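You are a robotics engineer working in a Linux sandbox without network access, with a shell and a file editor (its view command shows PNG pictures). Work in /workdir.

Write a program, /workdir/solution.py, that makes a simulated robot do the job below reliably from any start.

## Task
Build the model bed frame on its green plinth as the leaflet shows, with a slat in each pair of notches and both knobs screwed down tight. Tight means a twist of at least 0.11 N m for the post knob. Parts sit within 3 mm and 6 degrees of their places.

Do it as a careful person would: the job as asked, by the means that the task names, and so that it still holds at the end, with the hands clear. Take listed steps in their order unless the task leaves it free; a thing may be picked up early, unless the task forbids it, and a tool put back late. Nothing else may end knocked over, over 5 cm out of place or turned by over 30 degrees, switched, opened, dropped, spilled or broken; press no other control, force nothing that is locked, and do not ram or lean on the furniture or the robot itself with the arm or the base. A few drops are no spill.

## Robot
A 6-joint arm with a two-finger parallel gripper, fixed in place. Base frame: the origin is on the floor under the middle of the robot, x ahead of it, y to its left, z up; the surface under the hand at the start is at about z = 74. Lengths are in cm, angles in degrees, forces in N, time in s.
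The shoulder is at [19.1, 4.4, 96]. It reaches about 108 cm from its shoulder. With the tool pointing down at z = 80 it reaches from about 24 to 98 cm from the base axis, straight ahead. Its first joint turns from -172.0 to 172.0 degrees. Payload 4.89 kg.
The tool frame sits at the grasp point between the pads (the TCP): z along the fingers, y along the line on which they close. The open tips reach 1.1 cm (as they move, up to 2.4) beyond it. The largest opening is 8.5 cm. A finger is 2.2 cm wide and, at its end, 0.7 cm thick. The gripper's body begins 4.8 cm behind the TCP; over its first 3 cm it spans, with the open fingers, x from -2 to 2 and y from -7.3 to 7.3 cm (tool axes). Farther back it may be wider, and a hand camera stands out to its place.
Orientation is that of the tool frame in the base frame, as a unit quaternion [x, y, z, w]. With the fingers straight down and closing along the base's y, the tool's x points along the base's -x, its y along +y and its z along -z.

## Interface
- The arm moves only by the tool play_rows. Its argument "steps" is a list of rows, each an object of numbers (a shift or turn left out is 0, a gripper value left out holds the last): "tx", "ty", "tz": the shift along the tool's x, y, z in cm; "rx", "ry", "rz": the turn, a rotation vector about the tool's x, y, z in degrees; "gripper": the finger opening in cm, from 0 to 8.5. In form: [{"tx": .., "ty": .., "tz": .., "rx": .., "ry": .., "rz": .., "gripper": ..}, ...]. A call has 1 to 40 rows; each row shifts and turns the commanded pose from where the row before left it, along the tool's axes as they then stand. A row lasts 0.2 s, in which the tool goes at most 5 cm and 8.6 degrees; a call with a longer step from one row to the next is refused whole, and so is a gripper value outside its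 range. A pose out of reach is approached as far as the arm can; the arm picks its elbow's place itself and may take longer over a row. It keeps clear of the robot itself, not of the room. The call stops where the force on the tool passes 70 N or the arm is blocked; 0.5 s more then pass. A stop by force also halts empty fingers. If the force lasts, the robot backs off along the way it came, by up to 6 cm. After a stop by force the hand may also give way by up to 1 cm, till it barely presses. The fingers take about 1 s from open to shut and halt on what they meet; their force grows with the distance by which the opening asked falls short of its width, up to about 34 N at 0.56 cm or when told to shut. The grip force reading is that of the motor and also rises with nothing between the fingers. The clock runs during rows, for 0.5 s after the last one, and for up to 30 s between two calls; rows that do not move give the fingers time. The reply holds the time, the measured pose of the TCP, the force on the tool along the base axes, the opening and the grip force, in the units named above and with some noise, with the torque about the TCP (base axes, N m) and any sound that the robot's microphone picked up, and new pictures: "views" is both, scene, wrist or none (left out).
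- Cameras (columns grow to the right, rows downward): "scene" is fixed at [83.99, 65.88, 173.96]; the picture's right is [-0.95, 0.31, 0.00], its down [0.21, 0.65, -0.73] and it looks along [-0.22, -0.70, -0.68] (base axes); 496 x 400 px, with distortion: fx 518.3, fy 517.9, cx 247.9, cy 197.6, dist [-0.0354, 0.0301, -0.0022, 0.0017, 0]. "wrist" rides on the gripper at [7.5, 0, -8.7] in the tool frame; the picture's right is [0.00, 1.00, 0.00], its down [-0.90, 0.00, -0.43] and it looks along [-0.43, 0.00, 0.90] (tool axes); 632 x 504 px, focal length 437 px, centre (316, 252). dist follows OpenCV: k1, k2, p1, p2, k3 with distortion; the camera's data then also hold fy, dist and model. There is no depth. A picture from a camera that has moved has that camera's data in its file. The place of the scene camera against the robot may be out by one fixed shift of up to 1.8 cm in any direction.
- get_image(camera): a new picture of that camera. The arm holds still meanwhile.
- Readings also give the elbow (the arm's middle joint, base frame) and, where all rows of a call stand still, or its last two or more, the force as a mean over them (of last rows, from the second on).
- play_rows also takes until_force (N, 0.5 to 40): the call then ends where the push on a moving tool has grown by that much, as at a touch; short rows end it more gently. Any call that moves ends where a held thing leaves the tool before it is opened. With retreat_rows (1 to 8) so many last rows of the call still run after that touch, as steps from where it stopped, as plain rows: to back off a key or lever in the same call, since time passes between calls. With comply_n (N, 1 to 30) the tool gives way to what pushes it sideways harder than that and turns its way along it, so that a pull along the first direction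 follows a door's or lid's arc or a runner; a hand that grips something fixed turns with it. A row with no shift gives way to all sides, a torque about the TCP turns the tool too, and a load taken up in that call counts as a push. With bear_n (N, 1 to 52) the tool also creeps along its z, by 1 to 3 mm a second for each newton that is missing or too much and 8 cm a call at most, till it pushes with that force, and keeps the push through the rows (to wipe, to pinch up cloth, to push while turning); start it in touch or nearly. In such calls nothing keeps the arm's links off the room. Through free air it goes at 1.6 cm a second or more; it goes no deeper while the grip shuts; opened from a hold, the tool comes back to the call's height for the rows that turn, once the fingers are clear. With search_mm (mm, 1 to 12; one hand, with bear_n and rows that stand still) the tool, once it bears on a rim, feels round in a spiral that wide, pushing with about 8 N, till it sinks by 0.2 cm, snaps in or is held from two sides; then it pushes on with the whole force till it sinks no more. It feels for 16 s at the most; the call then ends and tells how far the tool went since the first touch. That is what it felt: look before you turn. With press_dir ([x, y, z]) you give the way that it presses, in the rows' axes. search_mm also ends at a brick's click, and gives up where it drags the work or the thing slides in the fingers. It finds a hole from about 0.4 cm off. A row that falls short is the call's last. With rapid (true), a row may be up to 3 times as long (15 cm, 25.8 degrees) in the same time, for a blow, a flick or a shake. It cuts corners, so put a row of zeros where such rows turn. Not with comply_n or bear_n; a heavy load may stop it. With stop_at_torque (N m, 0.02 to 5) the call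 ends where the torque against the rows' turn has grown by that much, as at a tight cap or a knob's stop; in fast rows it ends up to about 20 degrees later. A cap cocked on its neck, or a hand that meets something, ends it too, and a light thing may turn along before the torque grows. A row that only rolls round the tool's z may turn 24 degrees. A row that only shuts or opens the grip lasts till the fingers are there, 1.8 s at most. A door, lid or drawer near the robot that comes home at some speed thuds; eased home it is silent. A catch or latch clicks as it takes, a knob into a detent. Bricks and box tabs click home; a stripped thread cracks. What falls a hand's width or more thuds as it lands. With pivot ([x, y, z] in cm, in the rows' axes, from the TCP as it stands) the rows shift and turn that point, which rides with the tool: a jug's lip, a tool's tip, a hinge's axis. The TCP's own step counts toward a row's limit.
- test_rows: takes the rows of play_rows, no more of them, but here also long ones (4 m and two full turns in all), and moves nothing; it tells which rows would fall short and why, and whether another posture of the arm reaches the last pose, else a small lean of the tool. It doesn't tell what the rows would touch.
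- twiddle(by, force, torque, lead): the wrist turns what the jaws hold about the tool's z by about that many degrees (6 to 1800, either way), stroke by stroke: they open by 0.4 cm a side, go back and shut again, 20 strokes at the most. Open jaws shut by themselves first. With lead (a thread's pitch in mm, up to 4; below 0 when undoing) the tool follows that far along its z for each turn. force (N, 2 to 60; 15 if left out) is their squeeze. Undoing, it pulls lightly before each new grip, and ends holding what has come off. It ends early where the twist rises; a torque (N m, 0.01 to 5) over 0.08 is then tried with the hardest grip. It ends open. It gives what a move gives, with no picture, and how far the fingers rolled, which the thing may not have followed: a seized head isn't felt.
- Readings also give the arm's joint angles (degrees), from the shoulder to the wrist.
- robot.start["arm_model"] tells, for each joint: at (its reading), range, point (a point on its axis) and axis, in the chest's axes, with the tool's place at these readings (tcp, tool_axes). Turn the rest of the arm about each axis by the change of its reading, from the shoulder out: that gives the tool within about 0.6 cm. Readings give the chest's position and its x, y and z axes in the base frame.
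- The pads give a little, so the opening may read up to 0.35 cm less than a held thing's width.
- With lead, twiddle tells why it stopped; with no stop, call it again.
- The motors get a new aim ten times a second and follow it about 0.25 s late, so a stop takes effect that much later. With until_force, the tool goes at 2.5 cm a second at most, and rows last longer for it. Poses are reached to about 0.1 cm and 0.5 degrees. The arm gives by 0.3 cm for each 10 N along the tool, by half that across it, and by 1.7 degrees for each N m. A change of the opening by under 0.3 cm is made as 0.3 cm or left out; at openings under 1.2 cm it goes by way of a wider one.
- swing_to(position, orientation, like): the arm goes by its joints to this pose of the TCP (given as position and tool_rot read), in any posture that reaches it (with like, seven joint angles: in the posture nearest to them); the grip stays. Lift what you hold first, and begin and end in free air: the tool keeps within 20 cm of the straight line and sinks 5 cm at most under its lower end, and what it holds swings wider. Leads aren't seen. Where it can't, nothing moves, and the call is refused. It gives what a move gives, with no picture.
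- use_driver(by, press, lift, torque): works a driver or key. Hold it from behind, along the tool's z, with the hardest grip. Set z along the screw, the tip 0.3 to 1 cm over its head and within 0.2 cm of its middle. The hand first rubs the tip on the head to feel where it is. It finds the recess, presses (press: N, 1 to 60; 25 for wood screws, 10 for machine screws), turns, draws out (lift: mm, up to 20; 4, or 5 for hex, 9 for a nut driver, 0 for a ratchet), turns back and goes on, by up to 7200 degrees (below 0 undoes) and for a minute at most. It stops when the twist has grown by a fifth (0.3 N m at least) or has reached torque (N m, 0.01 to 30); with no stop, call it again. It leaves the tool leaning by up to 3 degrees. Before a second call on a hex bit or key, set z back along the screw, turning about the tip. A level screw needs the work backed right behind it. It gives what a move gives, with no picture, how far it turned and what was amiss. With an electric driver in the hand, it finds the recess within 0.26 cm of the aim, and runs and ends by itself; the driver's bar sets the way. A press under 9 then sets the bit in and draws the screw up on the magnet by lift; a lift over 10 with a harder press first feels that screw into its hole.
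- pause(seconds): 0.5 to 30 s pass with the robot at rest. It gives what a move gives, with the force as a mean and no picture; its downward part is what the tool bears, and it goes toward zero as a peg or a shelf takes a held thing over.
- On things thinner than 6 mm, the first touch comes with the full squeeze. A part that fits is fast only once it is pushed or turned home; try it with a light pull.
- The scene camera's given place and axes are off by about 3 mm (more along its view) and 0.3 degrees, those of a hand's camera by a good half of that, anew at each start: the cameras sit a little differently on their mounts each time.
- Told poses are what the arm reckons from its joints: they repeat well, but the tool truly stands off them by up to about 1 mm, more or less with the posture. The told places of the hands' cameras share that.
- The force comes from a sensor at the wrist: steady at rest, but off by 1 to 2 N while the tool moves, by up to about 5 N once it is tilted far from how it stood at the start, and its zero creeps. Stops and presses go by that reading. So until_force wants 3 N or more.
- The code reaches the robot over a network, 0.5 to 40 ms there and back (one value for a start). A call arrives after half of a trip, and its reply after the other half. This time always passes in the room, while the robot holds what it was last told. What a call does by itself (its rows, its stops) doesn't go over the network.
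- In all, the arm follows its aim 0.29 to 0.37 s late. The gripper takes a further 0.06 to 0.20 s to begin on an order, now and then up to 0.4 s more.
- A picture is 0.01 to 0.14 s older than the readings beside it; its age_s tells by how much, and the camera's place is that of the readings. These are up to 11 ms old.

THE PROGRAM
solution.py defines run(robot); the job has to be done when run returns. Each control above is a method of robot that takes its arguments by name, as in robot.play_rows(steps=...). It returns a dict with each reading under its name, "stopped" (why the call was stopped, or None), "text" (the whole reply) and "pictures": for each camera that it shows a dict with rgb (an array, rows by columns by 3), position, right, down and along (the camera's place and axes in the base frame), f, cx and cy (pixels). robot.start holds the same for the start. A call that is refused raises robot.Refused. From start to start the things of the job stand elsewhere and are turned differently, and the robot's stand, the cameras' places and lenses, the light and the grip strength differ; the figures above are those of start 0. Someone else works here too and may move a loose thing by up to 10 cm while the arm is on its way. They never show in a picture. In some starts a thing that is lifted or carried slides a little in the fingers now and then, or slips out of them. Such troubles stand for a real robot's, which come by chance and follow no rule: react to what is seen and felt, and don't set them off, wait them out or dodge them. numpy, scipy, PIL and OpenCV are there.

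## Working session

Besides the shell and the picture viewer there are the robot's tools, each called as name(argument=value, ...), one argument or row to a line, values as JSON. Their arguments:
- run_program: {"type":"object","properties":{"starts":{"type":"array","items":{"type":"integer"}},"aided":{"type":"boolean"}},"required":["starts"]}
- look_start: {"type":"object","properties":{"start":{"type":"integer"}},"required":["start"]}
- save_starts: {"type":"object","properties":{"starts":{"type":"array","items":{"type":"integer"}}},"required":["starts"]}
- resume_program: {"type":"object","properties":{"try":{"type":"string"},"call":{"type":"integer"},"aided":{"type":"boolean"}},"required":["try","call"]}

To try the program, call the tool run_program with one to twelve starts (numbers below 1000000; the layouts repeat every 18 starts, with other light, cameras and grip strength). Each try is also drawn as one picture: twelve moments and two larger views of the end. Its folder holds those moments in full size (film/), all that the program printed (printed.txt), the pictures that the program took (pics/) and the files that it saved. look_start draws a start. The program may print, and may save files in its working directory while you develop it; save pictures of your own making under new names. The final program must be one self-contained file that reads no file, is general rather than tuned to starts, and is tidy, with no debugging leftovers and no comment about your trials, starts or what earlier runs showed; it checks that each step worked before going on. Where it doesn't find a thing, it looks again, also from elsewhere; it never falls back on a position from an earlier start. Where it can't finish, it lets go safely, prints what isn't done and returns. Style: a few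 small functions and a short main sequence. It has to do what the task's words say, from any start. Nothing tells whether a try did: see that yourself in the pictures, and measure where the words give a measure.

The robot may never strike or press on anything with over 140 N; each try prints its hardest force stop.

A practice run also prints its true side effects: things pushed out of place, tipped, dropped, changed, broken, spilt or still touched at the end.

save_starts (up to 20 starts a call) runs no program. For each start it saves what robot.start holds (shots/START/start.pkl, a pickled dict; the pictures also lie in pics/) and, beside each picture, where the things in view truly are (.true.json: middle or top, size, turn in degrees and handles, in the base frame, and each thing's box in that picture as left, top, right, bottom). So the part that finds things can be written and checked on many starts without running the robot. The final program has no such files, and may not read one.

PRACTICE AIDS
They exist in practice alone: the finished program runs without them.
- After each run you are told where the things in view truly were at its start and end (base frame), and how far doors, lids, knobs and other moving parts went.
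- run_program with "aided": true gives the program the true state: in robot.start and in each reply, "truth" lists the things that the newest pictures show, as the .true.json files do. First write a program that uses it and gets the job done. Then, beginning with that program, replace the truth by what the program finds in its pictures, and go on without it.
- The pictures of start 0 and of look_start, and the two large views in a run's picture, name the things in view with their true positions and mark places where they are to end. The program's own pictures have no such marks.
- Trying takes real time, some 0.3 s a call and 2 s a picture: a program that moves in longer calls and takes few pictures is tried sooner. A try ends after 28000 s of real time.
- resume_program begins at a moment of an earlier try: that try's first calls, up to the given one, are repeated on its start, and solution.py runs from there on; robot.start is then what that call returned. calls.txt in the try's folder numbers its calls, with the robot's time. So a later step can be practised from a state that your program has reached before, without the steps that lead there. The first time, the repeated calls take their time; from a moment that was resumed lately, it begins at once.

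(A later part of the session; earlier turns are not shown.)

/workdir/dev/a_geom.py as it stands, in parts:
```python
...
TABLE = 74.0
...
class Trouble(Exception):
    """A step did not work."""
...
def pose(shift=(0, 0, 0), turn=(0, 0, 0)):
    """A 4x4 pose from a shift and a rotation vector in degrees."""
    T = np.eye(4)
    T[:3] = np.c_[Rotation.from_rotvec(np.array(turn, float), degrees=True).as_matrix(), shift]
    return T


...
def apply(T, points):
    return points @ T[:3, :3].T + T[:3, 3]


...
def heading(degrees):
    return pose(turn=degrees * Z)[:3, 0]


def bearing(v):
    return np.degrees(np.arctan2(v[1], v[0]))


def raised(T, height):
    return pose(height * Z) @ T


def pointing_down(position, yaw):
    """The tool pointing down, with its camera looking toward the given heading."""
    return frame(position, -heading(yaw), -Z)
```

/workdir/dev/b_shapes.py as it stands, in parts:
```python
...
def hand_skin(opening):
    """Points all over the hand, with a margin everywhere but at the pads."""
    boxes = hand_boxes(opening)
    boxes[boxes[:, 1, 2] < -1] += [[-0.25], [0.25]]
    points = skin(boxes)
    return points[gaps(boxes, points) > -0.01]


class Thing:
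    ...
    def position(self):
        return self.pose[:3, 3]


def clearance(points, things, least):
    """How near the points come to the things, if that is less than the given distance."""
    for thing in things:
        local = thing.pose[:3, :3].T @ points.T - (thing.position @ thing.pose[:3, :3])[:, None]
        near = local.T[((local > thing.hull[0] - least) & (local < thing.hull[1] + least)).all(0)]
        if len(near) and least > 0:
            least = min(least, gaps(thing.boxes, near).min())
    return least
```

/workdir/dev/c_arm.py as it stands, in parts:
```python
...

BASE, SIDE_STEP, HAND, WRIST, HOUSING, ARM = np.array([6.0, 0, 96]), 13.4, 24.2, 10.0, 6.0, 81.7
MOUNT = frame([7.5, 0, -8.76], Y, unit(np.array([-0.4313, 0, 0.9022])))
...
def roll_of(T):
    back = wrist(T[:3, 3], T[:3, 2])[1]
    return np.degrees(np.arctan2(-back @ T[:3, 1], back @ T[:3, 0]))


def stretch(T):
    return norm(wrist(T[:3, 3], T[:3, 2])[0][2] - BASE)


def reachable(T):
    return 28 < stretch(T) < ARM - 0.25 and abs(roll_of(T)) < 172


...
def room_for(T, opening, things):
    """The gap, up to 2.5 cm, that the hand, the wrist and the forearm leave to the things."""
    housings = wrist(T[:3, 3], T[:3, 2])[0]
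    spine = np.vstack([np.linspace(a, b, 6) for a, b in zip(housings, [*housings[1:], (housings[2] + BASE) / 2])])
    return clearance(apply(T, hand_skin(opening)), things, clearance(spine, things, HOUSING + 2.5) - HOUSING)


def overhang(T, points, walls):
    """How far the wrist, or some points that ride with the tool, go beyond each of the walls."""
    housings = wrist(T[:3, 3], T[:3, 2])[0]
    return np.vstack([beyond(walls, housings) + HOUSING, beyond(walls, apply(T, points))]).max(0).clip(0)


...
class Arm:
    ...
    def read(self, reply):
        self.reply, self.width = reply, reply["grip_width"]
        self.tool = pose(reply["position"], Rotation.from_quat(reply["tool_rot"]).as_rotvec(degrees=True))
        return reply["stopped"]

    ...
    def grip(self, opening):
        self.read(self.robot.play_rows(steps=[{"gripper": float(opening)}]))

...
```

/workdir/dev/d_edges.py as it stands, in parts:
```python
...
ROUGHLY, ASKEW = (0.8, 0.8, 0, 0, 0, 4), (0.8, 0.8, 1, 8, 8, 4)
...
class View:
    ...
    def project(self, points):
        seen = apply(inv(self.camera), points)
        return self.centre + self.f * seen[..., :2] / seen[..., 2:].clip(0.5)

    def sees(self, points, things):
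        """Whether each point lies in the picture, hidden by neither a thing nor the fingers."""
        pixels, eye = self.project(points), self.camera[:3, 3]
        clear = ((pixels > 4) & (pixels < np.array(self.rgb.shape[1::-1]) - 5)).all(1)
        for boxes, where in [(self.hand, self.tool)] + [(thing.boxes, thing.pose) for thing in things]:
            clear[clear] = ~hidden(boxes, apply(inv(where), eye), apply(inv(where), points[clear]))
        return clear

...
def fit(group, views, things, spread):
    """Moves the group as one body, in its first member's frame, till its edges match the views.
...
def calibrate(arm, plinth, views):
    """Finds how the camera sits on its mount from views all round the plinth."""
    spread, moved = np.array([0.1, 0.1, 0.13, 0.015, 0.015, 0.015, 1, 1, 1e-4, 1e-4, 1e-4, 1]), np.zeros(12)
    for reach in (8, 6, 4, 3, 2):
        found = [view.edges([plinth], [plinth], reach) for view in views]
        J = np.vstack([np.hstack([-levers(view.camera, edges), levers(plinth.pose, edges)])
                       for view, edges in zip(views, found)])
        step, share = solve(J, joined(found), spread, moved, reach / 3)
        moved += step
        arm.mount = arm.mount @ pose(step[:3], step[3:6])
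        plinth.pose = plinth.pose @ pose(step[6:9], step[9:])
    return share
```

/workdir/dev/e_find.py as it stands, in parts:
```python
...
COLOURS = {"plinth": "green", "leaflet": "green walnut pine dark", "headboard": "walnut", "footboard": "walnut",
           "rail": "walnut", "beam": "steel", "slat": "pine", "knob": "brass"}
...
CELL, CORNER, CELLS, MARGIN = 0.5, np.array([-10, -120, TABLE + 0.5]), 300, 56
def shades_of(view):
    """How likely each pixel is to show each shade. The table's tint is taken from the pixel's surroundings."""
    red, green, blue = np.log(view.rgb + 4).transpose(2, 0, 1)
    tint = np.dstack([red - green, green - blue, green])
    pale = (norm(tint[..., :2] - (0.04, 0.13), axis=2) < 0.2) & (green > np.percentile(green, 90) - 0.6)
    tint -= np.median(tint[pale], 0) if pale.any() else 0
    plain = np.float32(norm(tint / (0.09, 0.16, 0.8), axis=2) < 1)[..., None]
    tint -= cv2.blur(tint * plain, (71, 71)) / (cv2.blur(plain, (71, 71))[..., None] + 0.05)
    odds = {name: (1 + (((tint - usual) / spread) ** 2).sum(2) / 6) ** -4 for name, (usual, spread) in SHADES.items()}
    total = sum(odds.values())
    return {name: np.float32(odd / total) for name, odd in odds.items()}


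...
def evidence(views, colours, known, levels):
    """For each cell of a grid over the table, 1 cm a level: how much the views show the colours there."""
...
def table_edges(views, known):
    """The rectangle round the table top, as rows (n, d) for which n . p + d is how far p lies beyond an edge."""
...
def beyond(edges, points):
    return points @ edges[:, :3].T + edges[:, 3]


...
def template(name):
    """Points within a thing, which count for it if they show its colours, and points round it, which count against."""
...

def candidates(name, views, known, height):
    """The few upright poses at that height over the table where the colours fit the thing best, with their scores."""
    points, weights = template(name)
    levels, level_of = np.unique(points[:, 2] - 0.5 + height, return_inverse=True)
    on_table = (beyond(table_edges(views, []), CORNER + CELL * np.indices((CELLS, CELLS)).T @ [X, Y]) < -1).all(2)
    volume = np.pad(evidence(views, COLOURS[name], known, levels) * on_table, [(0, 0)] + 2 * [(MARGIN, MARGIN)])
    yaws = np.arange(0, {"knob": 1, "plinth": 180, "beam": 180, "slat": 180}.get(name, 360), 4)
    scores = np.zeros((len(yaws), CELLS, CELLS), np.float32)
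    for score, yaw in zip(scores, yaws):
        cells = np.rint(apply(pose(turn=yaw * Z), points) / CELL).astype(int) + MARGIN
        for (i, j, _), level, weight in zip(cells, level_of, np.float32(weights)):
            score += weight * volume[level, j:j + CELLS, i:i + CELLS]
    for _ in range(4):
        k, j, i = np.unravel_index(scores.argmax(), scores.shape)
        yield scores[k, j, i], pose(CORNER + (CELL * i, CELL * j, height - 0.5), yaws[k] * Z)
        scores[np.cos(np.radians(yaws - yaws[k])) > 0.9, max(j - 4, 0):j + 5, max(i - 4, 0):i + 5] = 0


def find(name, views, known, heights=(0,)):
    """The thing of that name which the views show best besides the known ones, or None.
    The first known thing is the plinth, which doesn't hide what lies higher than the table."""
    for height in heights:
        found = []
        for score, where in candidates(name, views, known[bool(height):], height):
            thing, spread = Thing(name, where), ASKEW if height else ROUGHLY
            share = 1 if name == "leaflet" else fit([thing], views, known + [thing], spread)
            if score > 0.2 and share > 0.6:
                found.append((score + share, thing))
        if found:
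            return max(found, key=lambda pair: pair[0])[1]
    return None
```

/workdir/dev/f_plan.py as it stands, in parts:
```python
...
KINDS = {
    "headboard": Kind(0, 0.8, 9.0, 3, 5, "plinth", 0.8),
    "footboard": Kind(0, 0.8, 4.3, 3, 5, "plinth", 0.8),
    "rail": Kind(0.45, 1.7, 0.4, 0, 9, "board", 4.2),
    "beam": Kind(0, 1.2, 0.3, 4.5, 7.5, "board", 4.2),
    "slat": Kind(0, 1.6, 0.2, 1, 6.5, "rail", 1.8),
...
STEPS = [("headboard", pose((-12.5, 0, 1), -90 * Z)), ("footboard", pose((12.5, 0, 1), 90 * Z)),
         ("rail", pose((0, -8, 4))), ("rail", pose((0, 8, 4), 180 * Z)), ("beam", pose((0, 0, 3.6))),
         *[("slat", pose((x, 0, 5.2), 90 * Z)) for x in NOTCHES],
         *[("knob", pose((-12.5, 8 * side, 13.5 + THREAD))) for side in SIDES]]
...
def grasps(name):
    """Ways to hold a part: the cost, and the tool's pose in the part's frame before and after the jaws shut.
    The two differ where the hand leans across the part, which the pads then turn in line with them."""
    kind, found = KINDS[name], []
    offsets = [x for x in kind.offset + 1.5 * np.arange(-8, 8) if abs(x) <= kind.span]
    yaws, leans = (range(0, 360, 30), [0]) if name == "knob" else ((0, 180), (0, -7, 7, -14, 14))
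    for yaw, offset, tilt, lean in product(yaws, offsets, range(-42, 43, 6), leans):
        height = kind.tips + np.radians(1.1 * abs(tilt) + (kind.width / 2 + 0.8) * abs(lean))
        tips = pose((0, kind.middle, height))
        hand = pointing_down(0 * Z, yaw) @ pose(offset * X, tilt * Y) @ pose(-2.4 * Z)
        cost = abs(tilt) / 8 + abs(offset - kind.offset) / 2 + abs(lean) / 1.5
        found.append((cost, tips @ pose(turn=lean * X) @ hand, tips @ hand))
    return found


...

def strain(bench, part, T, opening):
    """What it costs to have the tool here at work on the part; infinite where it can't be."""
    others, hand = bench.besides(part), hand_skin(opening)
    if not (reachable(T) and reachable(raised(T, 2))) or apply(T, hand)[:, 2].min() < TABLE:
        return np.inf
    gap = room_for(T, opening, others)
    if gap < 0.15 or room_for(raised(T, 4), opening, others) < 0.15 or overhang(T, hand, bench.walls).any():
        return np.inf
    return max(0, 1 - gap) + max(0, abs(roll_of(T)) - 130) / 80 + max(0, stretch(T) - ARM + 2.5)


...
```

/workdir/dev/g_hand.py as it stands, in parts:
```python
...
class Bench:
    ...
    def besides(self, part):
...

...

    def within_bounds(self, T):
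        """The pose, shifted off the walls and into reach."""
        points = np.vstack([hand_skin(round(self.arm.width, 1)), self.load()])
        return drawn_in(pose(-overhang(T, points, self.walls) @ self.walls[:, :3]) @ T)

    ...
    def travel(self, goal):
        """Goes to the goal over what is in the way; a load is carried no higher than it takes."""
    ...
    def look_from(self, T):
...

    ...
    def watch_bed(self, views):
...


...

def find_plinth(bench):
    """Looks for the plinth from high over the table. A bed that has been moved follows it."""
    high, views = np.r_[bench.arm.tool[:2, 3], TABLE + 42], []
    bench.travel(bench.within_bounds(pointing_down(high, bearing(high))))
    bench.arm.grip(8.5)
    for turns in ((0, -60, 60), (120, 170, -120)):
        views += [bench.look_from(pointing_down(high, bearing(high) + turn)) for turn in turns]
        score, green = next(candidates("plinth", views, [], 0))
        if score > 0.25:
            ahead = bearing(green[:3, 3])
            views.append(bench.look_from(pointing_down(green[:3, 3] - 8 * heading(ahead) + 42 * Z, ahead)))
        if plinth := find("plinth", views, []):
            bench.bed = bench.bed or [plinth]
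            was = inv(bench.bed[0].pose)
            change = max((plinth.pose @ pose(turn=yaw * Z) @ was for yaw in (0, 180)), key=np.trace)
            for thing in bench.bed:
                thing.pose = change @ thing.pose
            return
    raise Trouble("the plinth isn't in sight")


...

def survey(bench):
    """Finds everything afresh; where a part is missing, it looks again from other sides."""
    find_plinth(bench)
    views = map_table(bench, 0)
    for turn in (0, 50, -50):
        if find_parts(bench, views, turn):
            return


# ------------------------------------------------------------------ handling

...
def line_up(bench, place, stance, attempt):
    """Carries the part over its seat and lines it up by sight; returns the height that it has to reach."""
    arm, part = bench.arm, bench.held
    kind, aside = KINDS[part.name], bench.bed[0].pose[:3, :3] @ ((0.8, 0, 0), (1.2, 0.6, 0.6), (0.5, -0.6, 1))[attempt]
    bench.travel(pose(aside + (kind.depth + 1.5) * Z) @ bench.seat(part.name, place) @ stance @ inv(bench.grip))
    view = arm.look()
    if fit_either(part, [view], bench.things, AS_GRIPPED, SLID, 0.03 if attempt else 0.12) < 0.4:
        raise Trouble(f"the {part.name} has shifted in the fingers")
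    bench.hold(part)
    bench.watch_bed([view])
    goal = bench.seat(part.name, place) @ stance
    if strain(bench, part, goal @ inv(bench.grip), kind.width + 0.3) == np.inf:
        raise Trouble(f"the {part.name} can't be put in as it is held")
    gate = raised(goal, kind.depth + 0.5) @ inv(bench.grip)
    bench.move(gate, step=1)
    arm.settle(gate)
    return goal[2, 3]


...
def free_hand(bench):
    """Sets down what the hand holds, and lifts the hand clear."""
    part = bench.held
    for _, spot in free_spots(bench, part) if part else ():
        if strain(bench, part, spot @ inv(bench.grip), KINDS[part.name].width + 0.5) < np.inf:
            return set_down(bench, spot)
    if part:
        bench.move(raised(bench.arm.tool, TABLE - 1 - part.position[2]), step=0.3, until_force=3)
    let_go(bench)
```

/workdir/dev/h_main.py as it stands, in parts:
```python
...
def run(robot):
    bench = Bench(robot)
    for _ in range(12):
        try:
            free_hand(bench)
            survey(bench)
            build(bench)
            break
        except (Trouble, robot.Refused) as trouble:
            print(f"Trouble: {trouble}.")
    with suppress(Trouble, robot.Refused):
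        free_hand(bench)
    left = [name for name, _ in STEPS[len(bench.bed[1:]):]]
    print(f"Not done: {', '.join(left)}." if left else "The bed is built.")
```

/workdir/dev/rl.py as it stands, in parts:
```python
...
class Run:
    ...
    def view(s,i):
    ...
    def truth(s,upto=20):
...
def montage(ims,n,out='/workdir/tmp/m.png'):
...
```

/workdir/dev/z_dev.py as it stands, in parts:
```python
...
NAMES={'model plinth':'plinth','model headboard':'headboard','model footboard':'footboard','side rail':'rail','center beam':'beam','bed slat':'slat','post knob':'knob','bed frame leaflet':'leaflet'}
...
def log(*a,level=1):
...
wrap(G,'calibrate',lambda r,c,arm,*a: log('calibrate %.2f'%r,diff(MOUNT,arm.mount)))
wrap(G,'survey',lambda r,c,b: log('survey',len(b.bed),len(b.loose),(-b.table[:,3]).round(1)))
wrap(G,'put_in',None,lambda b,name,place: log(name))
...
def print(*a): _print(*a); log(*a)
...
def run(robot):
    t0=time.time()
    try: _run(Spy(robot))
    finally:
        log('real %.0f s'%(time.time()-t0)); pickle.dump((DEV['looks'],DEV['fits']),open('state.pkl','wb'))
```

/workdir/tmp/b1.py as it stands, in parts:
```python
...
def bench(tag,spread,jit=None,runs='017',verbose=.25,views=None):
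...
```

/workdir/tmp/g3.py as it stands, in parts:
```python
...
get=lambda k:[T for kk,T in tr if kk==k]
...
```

View /workdir/tmp/m.png

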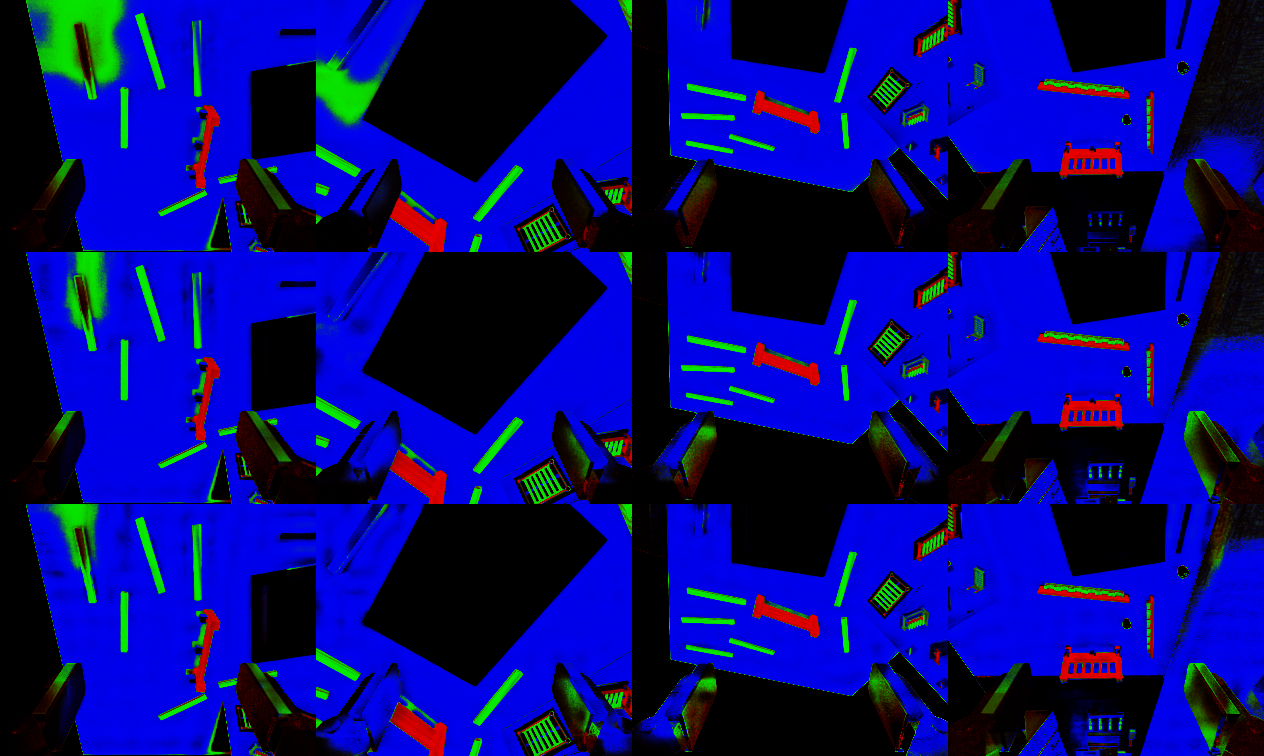

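```bash
cd /workdir; cat > tmp/g2.py <<'E'
from rl import *
from multiprocessing import Pool
def job(a):
    d,nv=a; r=Run(d.split('/')[-1])
    idx=[i for i,l in enumerate(r.looks) if 'find_parts' in l['why']][0]
    if '021' not in d and nv>4: return []
    V=[r.view(i) for i in range(idx-7,idx+nv)]; tr=r.truth(idx+nv)
    known=[t for t in tr if t.name=='plinth']; known.append(find('leaflet',V[:7],known)); out=[]
    for name,count in Counter(n for n,_ in STEPS).items():
        mine=[t for t in tr if t.name==name]
        for _ in range(count+1):
            found=[]
            for sc,w in candidates(name,V,known,0):
                t=Thing(name,w); q=fit([t],V,known+[t],ROUGHLY)
                m=min(mine,key=lambda m:norm(m.position-t.position)) if mine else None
                dist=norm(m.position-t.position) if m else 99; dy=abs((bearing(t.pose[:3,0])-bearing(m.pose[:3,0])+90)%(180 if name in('slat','beam') else 360)-90) if m and name!='knob' else 0
                found.append((sc,q,dist,dy,t,m))
            best=max(found,key=lambda x:x[0]+x[1]); out.append((d[-7:],nv,name,len(mine),*best[:4],best[4].position))
            if mine:
                m=best[5] if best[2]<.5 else mine[0]; mine.remove(m); known.append(m)
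    return out
if __name__=='__main__':
    jobs=[(d,int(nv)) for nv in sys.argv[1:] for d in sorted(glob.glob('/workdir/runs/019_*')+glob.glob('/workdir/runs/02[01]_*'))]
    R=sum(Pool(2).map(job,jobs,1),[]); pickle.dump(R,open('/workdir/tmp/g2.pkl','wb'))
    for nv in map(int,sys.argv[1:]):
        print('views',nv)
        for name in Counter(n for n,_ in STEPS):
            T=np.array([x[4:6] for x in R if x[1]==nv and x[2]==name and x[3] and x[6]<.4 and x[7]<5]); J=np.array([x[4:6] for x in R if x[1]==nv and x[2]==name and not x[3]])
            print(' ',name,len(T),'true score',np.sort(T[:,0])[:3],'q',np.sort(T[:,1])[:3],'sum',np.sort(T.sum(1))[:2],'| junk score',np.sort(J[:,0])[-2:],'q',np.sort(J[:,1])[-2:],'sum',np.sort(J.sum(1))[-2:])
        for x in R:
            if x[1]==nv and x[3] and not(x[6]<.4 and x[7]<5): print('   MISS',x[0],x[2],np.array(x[4:8]),x[8])
E
time ./py tmp/g2.py 4
```

```text
views 4
  headboard 18 true score [0.315 0.347 0.348] q [0.805 0.819 0.843] sum [1.166 1.181] | junk score [0.369 0.376] q [0.626 0.637] sum [1.002 1.006]
  footboard 18 true score [0.335 0.349 0.359] q [0.632 0.731 0.761] sum [1.092 1.127] | junk score [0.215 0.234] q [0.516 0.537] sum [0.712 0.742]
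  rail 35 true score [0.36  0.38  0.391] q [0.765 0.831 0.839] sum [1.231 1.235] | junk score [0.081 0.096] q [0.607 0.731] sum [0.646 0.761]
  beam 18 true score [0.204 0.269 0.314] q [0.873 0.893 0.897] sum [1.096 1.165] | junk score [0.164 0.281] q [0.829 0.837] sum [0.95 0.95]
  slat 105 true score [0.314 0.461 0.517] q [0.737 0.78  0.79 ] sum [1.173 1.411] | junk score [0.462 0.494] q [0.792 0.816] sum [1.14  1.203]
  knob 36 true score [0.694 0.701 0.715] q [0.684 0.707 0.734] sum [1.406 1.451] | junk score [0.586 0.59 ] q [0.621 0.658] sum [1.08  1.104]
   MISS start23 slat [ 0.385  0.678 62.84   7.988] [ 82.64  -92.001  74.   ]
   MISS start43 rail [0.419 0.854 1.264 0.015] [ 94.663 -27.311  74.   ]
   MISS start44 slat [ 0.351  0.472 91.659 71.917] [110.909 -36.616  74.   ]
   MISS start48 slat [ 0.494  0.629 83.681  6.944] [108.028 -53.496  74.   ]
real	9m16.315s
user	18m8.811s
sys	0m7.490s
```

```bash
cd /workdir; cat > tmp/e9.py <<'E'
from rl import *
for d in sorted(glob.glob('/workdir/runs/020_*')):
    r=Run(d.split('/')[-1])
    for k,f in enumerate(r.fits):
        if f['why'][0]=='take':
            n=f['views'][0]; z=(inv(f['after'])@r.looks[n]['tool'])[:3,2]; name=f['things'][f['group'][0]][0]
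            if abs(z[1])>.05:
                l=r.looks[n+1]; p=l['tool'][:3,3]; t=min((t for t in l['truth'] if NAMES[t['name']]==name),key=lambda t:norm(t['centre']-p))
                print(d[-7:],n,name,np.degrees(np.arcsin(z[:2])),'then tool z',np.degrees(np.arcsin(l['tool'][:2,2])),'tilt',t['tilt'],f['after'][:3,3])
E
./py tmp/e9.py; grep -h "twiddle" runs/020_start22/log.txt | cut -c1-150; tail -3 runs/020_start18/calls.txt; cat runs/020_start18/printed.txt
```

```text
start18 31 beam [ 0.204 -6.835] then tool z [ 0.465 -0.086] tilt 1 [ 48.466 -22.065  74.   ]
start23 51 slat [-29.864  -6.417] then tool z [ 24.419 -16.434] tilt 7 [ 64.484 -86.783  74.   ]
start27 27 rail [-0.055 -7.135] then tool z [-0.279 -0.231] tilt 0 [101.926   2.833  74.   ]
  1563.6    twiddle 1060.0 None [61.38, -44.75, 91.39] [0.2, 0.0, 0.0]
  1627.6    twiddle 900.0 None [61.22, -44.66, 91.19] [0.7, 0.1, 0.1]
  1689.0    twiddle 182.0 the twist at the wrist rose to the torque asked for [61.27, -44.7, 91.16] [0.8, -0.3, 0.5]
  1722.7    twiddle 1.0 the twist at the wrist rose to the torque asked for [61.27, -44.67, 91.16] [0.3, -0.5, 0.0]
  1792.3    twiddle 1070.0 None [48.64, -35.03, 91.26] [0.1, -0.3, 0.2]
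  1856.6    twiddle 900.0 None [48.69, -34.9, 91.05] [0.5, 0.0, 0.2]
  1918.6    twiddle 205.0 the twist at the wrist rose to the torque asked for [48.7, -34.85, 91.09] [0.3, -0.1, -0.1]
  1952.3    twiddle 1.0 the twist at the wrist rose to the torque asked for [48.7, -34.87, 91.11] [0.8, 0.3, 0.4]
299 1102.9 s get_image
300 1105.7 s play_rows
301 1107.3 s play_rows
The bed is built.
```

```bash
cd /workdir; python - <<'E'
p='dev/e_find.py'; s=open(p).read()
a=s.index('def candidates')
s=s[:a]+'''def candidates(name, views, known, height):
    """The few upright poses at that height where the colours fit the thing best, with their scores.
    What lies higher than the table lies on the first known thing, the plinth, which doesn't hide it."""
    points, weights = template(name)
    levels, level_of = np.unique(points[:, 2] - 0.5 + height, return_inverse=True)
    grid = CORNER + CELL * np.indices((CELLS, CELLS)).T @ [X, Y]
    volume = evidence(views, COLOURS[name], known[bool(height):], levels)
    volume = np.pad(volume * (beyond(table_edges(views, []), grid) < -1).all(2), [(0, 0)] + 2 * [(MARGIN, MARGIN)])
    yaws = np.arange(0, {"knob": 1, "plinth": 180, "beam": 180, "slat": 180}.get(name, 360), 4)
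    scores = np.zeros((len(yaws), CELLS, CELLS), np.float32)
    for score, yaw in zip(scores, yaws):
        cells = np.rint(apply(pose(turn=yaw * Z), points) / CELL).astype(int) + MARGIN
        for (i, j, _), level, weight in zip(cells, level_of, np.float32(weights)):
            score += weight * volume[level, j:j + CELLS, i:i + CELLS]
    if name in KINDS:
        centre, radius = (known[0].position, 19) if height else (BASE, REACH)
        scores *= norm((grid - centre)[..., :2], axis=2) < radius
    for _ in range(4):
        k, j, i = np.unravel_index(scores.argmax(), scores.shape)
        yield scores[k, j, i], pose(grid[j, i] + (height - 0.5) * Z, yaws[k] * Z)
        scores[np.cos(np.radians(yaws - yaws[k])) > 0.9, max(j - 4, 0):j + 5, max(i - 4, 0):i + 5] = 0


def find(name, views, known, heights=(0,)):
    """The thing of that name which the views show best besides the known ones, or None."""
    best, merit = None, 0
    for height in heights:
        for score, where in candidates(name, views, known, height) if merit < 1.3 else ():
            thing = Thing(name, where)
            if score > max(0.15, merit - 1):
                share = 1 if name == "leaflet" else fit([thing], views, known + [thing], ASKEW if height else ROUGHLY)
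                if share > 0.6 and score + share > max(merit, 1):
                    best, merit = thing, score + share
    return best


'''
open(p,'w').write(s)
p='dev/c_arm.py'; s=open(p).read()
s=s.replace("BASE, SIDE_STEP, HAND, WRIST, HOUSING, ARM = np.array([6.0, 0, 96]), 13.4, 24.2, 10.0, 6.0, 81.7","BASE, SIDE_STEP, HAND, WRIST, HOUSING, ARM, REACH = np.array([6.0, 0, 96]), 13.4, 24.2, 10.0, 6.0, 81.7, 109")
open(p,'w').write(s)
s=open('tmp/g2.py').read()
s=s.replace("        mine=[t for t in tr if t.name==name]\n","        mine=[t for t in tr if t.name==name]\n        if name!='slat': known+=mine; continue\n").replace("for name in Counter(n for n,_ in STEPS):","for name in ['slat']:")
s=s.replace("t=Thing(name,w); q=fit([t],V,known+[t],ROUGHLY)","t=Thing(name,w)\n                if found and sc+1<max(x[0]+x[1] for x in found): continue\n                q=fit([t],V,known+[t],ROUGHLY)")
open('tmp/g3.py','w').write(s)
E
time ./py tmp/g3.py 8
```

```text
views 8
  slat 70 true score [0.314 0.553 0.576] q [0.83  0.834 0.861] sum [1.277 1.471] | junk score [0.372 0.373] q [0.649 0.784] sum [0.946 1.156]
   MISS start44 slat [0.348 0.463 4.555 0.646] [ 16.66 -54.15  74.  ]
   MISS start48 slat [ 0.373  0.522 52.824 16.673] [ 74.81 -82.57  74.  ]
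real	2m3.976s
user	3m55.281s
sys	0m5.761s
```

```bash
cd /workdir; cat > tmp/g4.py <<'E'
from rl import *
ims=[]
for name,p in (('021_start44',(20.5,-51.7,74.5)),('021_start48',(25.1,-64.7,74.5))):
    r=Run(name); idx=[i for i,l in enumerate(r.looks) if 'find_parts' in l['why']][0]; row=[]
    for i in range(idx-7,idx+12):
        v=r.view(i)
        if v.sees(np.array([p]),[])[0]:
            s=v.shades; c=v.project(np.array(p)).astype(int)
            a=[cv2.copyMakeBorder(x.clip(0,255).astype(np.uint8),125,125,125,125,0)[c[1]:c[1]+250,c[0]:c[0]+250] for x in (v.rgb[...,::-1],255*np.dstack([s['table'],s['pine'],s['walnut']]))]
            row.append(np.vstack(a)); print(name,i-idx,c)
    ims+=(row+[row[0]*0]*5)[:5]
montage(ims,5)
E
./py tmp/g4.py
```

```text
021_start44 -7 [ 24 251]
021_start44 0 [144  98]
021_start44 8 [200 229]
021_start48 -7 [132 259]
021_start48 0 [229 125]
021_start48 1 [ 18 122]
021_start48 7 [256  52]
021_start48 8 [264 187]
```

View /workdir/tmp/m.png

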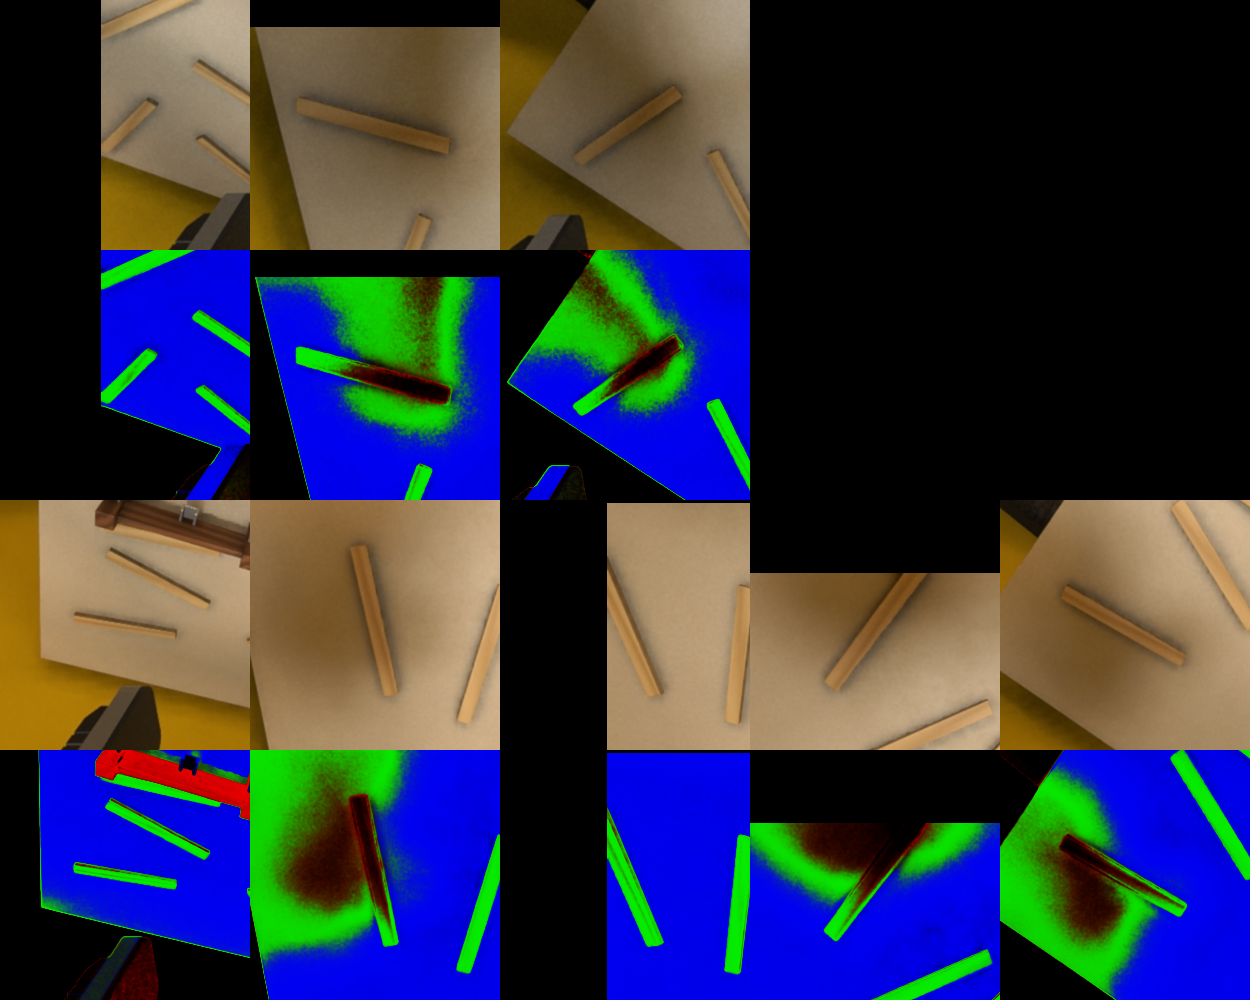

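```bash
cd /workdir; python - <<'E'
p='dev/e_find.py'; s=open(p).read()
old=s[s.index("    plain = np.float32(norm(tint / (0.09"):s.index("    odds = {name")]
new='''    ground = cv2.medianBlur(np.uint8((100 * tint + 128.5).clip(0, 255)), 61) / 100 - 1.28
    shadow = ground[..., 1:2].clip(0, 0.9) * (0.35, 1, -0.8)
    plain = np.float32(norm((ground - shadow) / (0.09, 0.16, 0.7), axis=2) < 1)[..., None]
    tint -= cv2.blur(ground * plain, (21, 21)) / (cv2.blur(plain, (21, 21))[..., None] + 0.01)
'''
open(p,'w').write(s.replace(old,new))
E
cat > tmp/g5.py <<'E'
from rl import *
ims=[]
for name,ks in (('021_start44',(0,8,-5,-3)),('021_start48',(0,8,-6,2)),('020_start23',(0,-2,-5,3)),('021_start50',(0,1,-4,3))):
    r=Run(name); idx=[i for i,l in enumerate(r.looks) if 'find_parts' in l['why']][0]
    for k in ks:
        s=r.view(idx+k).shades; ims.append((255*np.dstack([s['table'],s['pine']+.5*s['steel'],s['walnut']+.5*s['steel']])).astype(np.uint8)[::2,::2])
montage(ims,4)
E
./py tmp/g5.py
```

```text
(no output)
```

View /workdir/tmp/m.png

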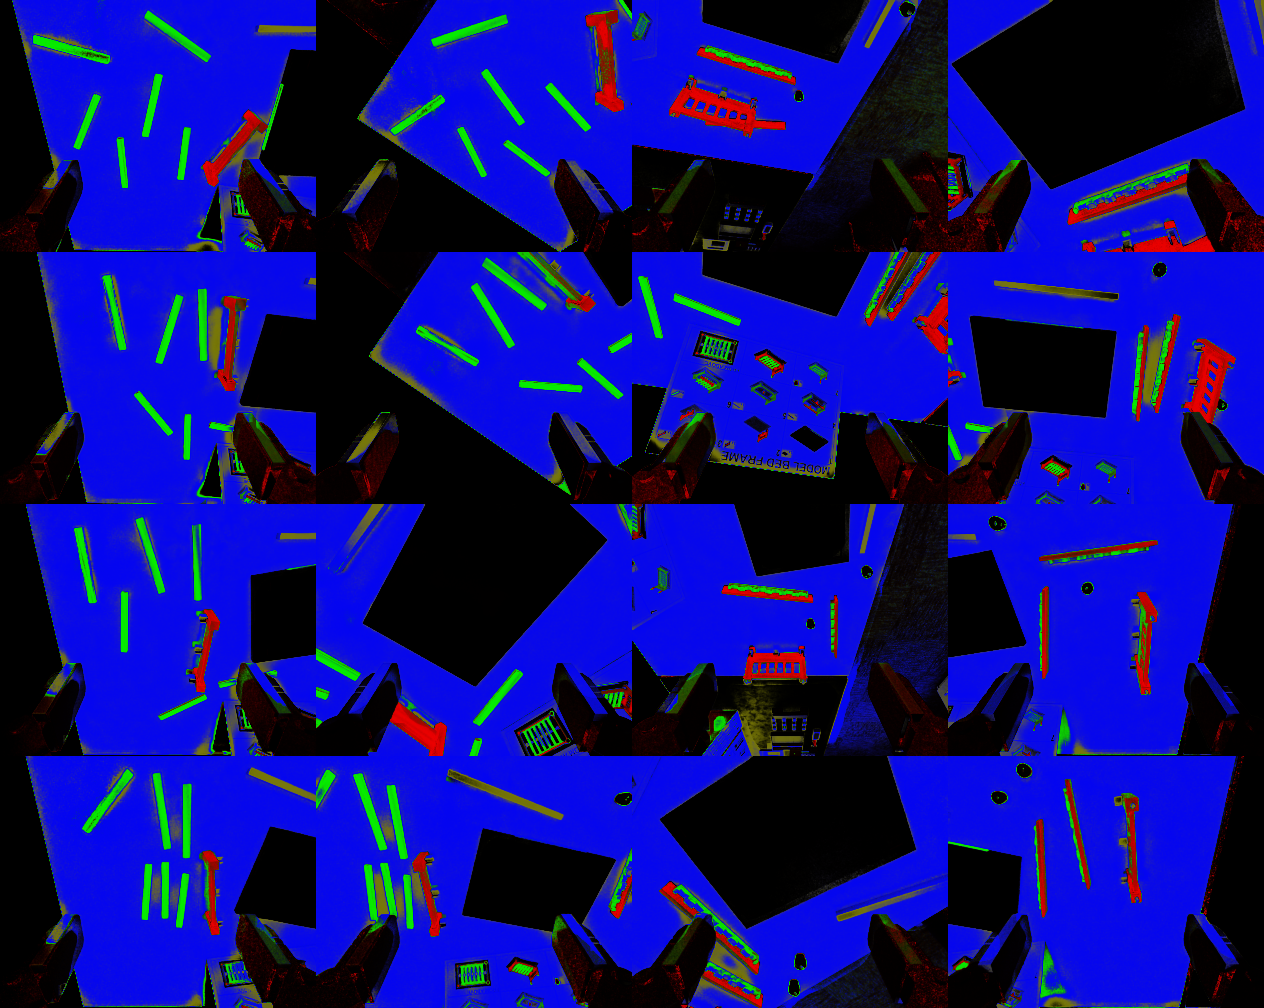

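```bash
cd /workdir; python - <<'E'
p='dev/e_find.py'; s=open(p).read()
old=s[s.index("    ground = cv2.medianBlur"):s.index("    odds = {name")]
new='''    plain = np.float32(norm(tint / (0.09, 0.16, 0.8), axis=2) < 1)[..., None]
    tint -= cv2.blur(tint * plain, (71, 71)) / (cv2.blur(plain, (71, 71))[..., None] + 0.05)
    shadow = cv2.morphologyEx(cv2.blur(tint[..., 1], (5, 5)), cv2.MORPH_OPEN, np.ones((41, 41)))[..., None]
    tint -= shadow.clip(0) * (shadow < 0.9) * (0.35, 1, -0.8)
'''
s=s.replace(old,new).replace('''The table's tint is taken from the pixel's surroundings."""''','''The table's tint is taken from the pixel's surroundings,
    and broad brownish patches count as shadows."""''')
open(p,'w').write(s)
E
./py tmp/g5.py
```

```text
(no output)
```

View /workdir/tmp/m.png

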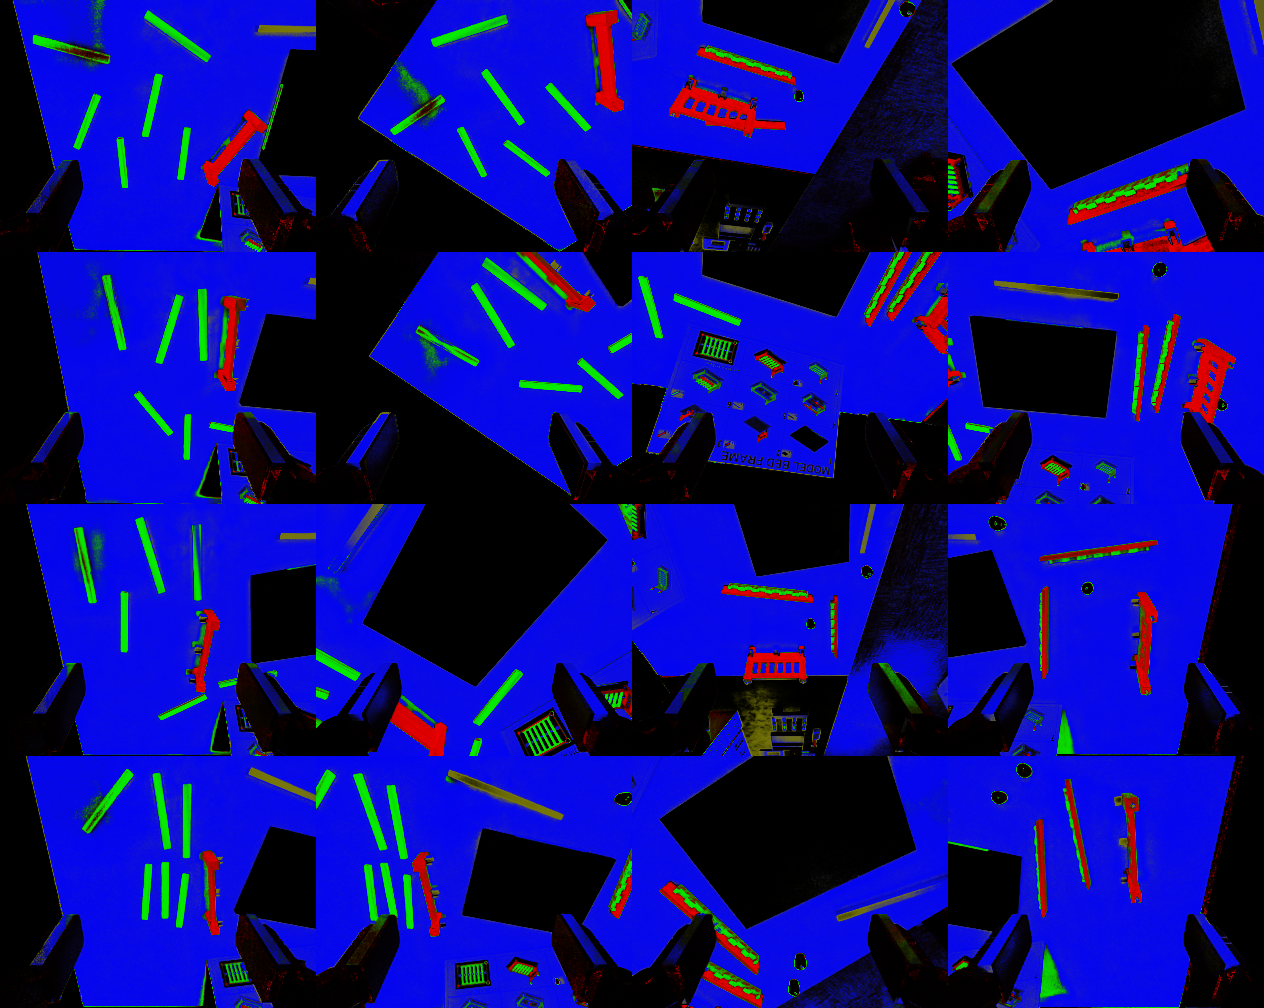

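```bash
cd /workdir; sed -i "s/t=Thing(name,w); q=fit(\[t\],V,known+\[t\],ROUGHLY)/t=Thing(name,w)\n                if found and sc+1<max(x[0]+x[1] for x in found): continue\n                q=fit([t],V,known+[t],ROUGHLY)/" tmp/g2.py; (./py tmp/g2.py 4 > tmp/g2.out 2>&1 &) ; sleep 5; python - <<'E'
p='/workdir/dev/f_plan.py'; s=open(p).read()
s=s.replace('''    The two differ where the hand leans across the part, which the pads then turn in line with them."""''','''    The two differ where the hand leans across a tall part, which the pads then turn in line with them."""''')
s=s.replace('''        found.append((cost, tips @ pose(turn=lean * X) @ hand, tips @ hand))''','''        pick = tips @ pose(turn=lean * X) @ hand
        found.append((cost, pick, pick if name == "slat" else tips @ hand))''')
s=s.replace('''def strain(bench, part, T, opening):
    """What it costs to have the tool here at work on the part; infinite where it can't be."""
    others, hand = bench.besides(part), hand_skin(opening)
    if not (reachable(T) and reachable(raised(T, 2))) or apply(T, hand)[:, 2].min() < TABLE:
        return np.inf
    gap = room_for(T, opening, others)
    if gap < 0.15 or room_for(raised(T, 4), opening, others) < 0.15 or overhang(T, hand, bench.walls).any():
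        return np.inf
''','''def strain(bench, part, T, opening, margin=0.15):
    """What it costs to have the tool here at work on the part; infinite where it lacks the margin."""
    others, hand = bench.besides(part), hand_skin(opening)
    if not reachable(raised(T, 2), margin) or apply(T, hand)[:, 2].min() < TABLE + margin - 0.15:
        return np.inf
    gap = room_for(T, opening, others)
    if min(gap, room_for(raised(T, 4), opening, others), 0.15 - overhang(T, hand, bench.walls).max(initial=0)) < margin:
        return np.inf
''')
open(p,'w').write(s)
E
sed -n '/^def reachable/,/^def room_for/p' dev/c_arm.py; grep -n "reachable" dev/*.py
```

```text
def reachable(T):
    return 28 < stretch(T) < ARM - 0.25 and abs(roll_of(T)) < 172


def drawn_in(T):
    """The pose, shifted toward the robot as far as it takes to be within reach."""
    while stretch(T) > ARM - 0.5:
        T = pose(-0.3 * heading(bearing(T[:3, 3] - BASE))) @ T
    return T


def room_for(T, opening, things):
dev/c_arm.py:25:def reachable(T):
dev/f_plan.py:52:    if not reachable(raised(T, 2), margin) or apply(T, hand)[:, 2].min() < TABLE + margin - 0.15:
```

```bash
cd /workdir; python - <<'E'
def sub(p,old,new):
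    s=open(p).read(); assert s.count(old)==1,(p,old,s.count(old)); open(p,'w').write(s.replace(old,new))
p='dev/f_plan.py'; s=open(p).read()
old=s[s.index('def strain'):s.index('    return max(0, 1 - gap)')]
sub(p,old,'''def strain(bench, part, T, opening):
    """What it costs to have the tool here at work on the part; infinite where it can't be."""
    others, hand = bench.besides(part), hand_skin(opening)
    if not (reachable(T) and reachable(raised(T, 2))) or apply(T, hand)[:, 2].min() < TABLE:
        return np.inf
    gap = room_for(T, opening, others)
    if gap < 0.15 or room_for(raised(T, 4), opening, others) < 0.15 or overhang(T, hand, bench.walls).any():
        return np.inf
''')
sub('dev/b_shapes.py','if len(near) and least > 0:','if len(near) and least > -0.3:')
p='dev/g_hand.py'
sub(p,'''    def within_bounds(self, T):''','''    def can_bring(self, goal):
        """Whether the part can be brought to the goal the way it is held, if only just."""
        T, opening = goal @ inv(self.grip), round(self.arm.width + 0.4, 1)
        return (stretch(T) < ARM and abs(roll_of(T)) < 174 and room_for(T, opening, self.besides(self.held)) > -0.2
                and (overhang(T, hand_skin(opening), self.walls) < 1).all())

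    def within_bounds(self, T):''')
sub(p,'''    if strain(bench, part, goal @ inv(bench.grip), kind.width + 0.3) == np.inf:''','''    if not bench.can_bring(goal):''')
sub(p,'''        if strain(bench, part, spot @ inv(bench.grip), KINDS[part.name].width + 0.5) < np.inf:''','''        if bench.can_bring(spot):''')
s=open(p).read()
old=s[s.index('def find_plinth'):s.index('# ------------------------------------------------------------------ handling')]
sub(p,old,'''def overlook(bench, target, ahead, height=42):
    """A picture from high up with the target near its middle."""
    return bench.look_from(pointing_down(target - 10 * heading(ahead) + height * Z, ahead))


def find_plinth(bench):
    """Looks round from high up for the plinth's green, then at it. A bed that has been moved follows it."""
    high, views = np.r_[bench.arm.tool[:2, 3], TABLE + 42], []
    for turns in ((0, -60, 60), (120, 170, -120)):
        views += [bench.look_from(pointing_down(high, bearing(high) + turn)) for turn in turns]
        for turn in (-20, 20):
            score, green = next(candidates("plinth", views, [], 0))
            views += [overlook(bench, green[:3, 3], bearing(green[:3, 3]) + turn)] if score > 0.25 else []
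        if plinth := find("plinth", views, []):
            bench.bed = bench.bed or [plinth]
            was = inv(bench.bed[0].pose)
            change = max((plinth.pose @ pose(turn=yaw * Z) @ was for yaw in (0, 180)), key=np.trace)
            for thing in bench.bed:
                thing.pose = change @ thing.pose
            return
    raise Trouble("the plinth isn't in sight")


def bed_is_there(bench):
    views = [overlook(bench, plinth.position, bearing(plinth.position), 30) for plinth in bench.bed[:1]]
    return bool(views) and fit(bench.bed, views, bench.bed, ROUGHLY) > 0.6


def map_table(bench, turn):
    """Looks round from over the plinth, for the camera's mount, the leaflet, the table's edges and the walls."""
    arm, plinth = bench.arm, bench.bed[0]
    ahead = bearing(plinth.position) + turn
    views = [bench.look_from(pointing_down(plinth.position + 42 * Z, ahead + yaw) @ pose(turn=-18 * Y))
             for yaw in (-80, 0, 80)]
    close = [bench.look_from(pointing_down(plinth.position + height * Z, ahead + yaw))
             for yaw, height in ((125, 24), (35, 20), (-55, 24), (-145, 20))]
    fit(bench.bed, close, bench.bed, ROUGHLY)
    if len(bench.bed) == 1 and calibrate(arm, plinth, close) < 0.75:
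        raise Trouble("the plinth isn't where it was")
    bench.watch_bed(close)
    if not (leaflet := find("leaflet", views + close, bench.bed)):
        raise Trouble("the leaflet isn't in sight")
    bench.fixed, bench.table = [leaflet], table_edges(views + close, [leaflet])
    bench.walls = bench.table[beyond(bench.table, BASE) < 0] - (0, 0, 0, 1)
    return views + close


def sweep(bench, turn):
    """Pictures all along the table, taken from its front."""
    front, plinth = max(bench.table, key=lambda edge: beyond(edge[None], BASE)[0]), bench.bed[0]
    middle = plinth.position - front[:3] * (beyond(front[None], plinth.position) + 22)
    return [overlook(bench, middle + along * np.cross(front[:3], Z), bearing(-front) + turn, 38)
            for along in (-36, -14, 14, 36)]


def find_parts(bench, views):
    """Makes the list of loose parts anew; returns whether all are there."""
    bench.loose = [part for part in bench.loose
                   if part.position[2] > TABLE + 0.5 and fit([part], views, bench.things, ASKEW) > 0.65]
    for name, count in Counter(name for name, _ in STEPS).items():
        for _ in range(count - sum(thing.name == name for thing in bench.things)):
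            if part := find(name, views, bench.things, (0, 1.8, 6.2)):
                bench.loose.append(part)
    return len(bench.bed + bench.loose) > len(STEPS)


def survey(bench, turn):
    """Finds everything afresh; where a part is missing, it looks again from other sides."""
    bench.travel(bench.within_bounds(pointing_down([*bench.arm.tool[:2, 3], TABLE + 42], bearing(bench.arm.tool[:3, 3]))))
    bench.arm.grip(8.5)
    if not bed_is_there(bench):
        find_plinth(bench)
    views = map_table(bench, turn)
    for more in (0, 50, -50):
        views += sweep(bench, turn + more)
        if find_parts(bench, views):
            return


''')
sub('dev/d_edges.py','''    spread, moved = np.array([0.1, 0.1, 0.13''','''    arm.mount = MOUNT
    spread, moved = np.array([0.1, 0.1, 0.13''')
sub('dev/h_main.py','''    for _ in range(12):''','''    for turn in 3 * (0, 20, -20, 10):''')
sub('dev/h_main.py','survey(bench)','survey(bench, turn)')
sub('dev/z_dev.py','lambda r,c,b: log(\'survey\'','lambda r,c,b,turn: log(\'survey\'')
sub('dev/z_dev.py',"log('real %.0f s'%(time.time()-t0))","log('real %.0f s cpu %.0f'%(time.time()-t0,time.process_time()))")
E
sleep 330; cat tmp/g2.out
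```

```text
(no output)
```

```bash
cd /workdir; sleep 45; cat tmp/g2.out; pgrep -f g2.py | wc -l
```

```text
3
```

```bash
cd /workdir; while pgrep -f g2.py >/dev/null; do sleep 5; done; cat tmp/g2.out
```

```text
views 4
  headboard 18 true score [0.316 0.348 0.348] q [0.805 0.819 0.843] sum [1.166 1.181] | junk score [0.36  0.374] q [0.626 0.637] sum [0.993 1.   ]
  footboard 18 true score [0.335 0.349 0.361] q [0.632 0.731 0.761] sum [1.068 1.122] | junk score [0.215 0.234] q [0.516 0.537] sum [0.712 0.742]
  rail 35 true score [0.36  0.384 0.391] q [0.765 0.831 0.839] sum [1.231 1.236] | junk score [0.079 0.081] q [0.686 0.731] sum [0.751 0.761]
  beam 18 true score [0.204 0.269 0.313] q [0.873 0.893 0.897] sum [1.096 1.165] | junk score [0.196 0.28 ] q [0.737 0.829] sum [0.948 0.95 ]
  slat 108 true score [0.547 0.617 0.62 ] q [0.648 0.737 0.78 ] sum [1.195 1.482] | junk score [0.373 0.388] q [0.709 0.731] sum [1.081 1.097]
  knob 36 true score [0.694 0.701 0.715] q [0.684 0.707 0.734] sum [1.406 1.451] | junk score [0.432 0.436] q [0.496 0.53 ] sum [0.921 0.931]
   MISS start43 rail [0.418 0.854 1.264 0.015] [ 94.663 -27.311  74.   ]
```

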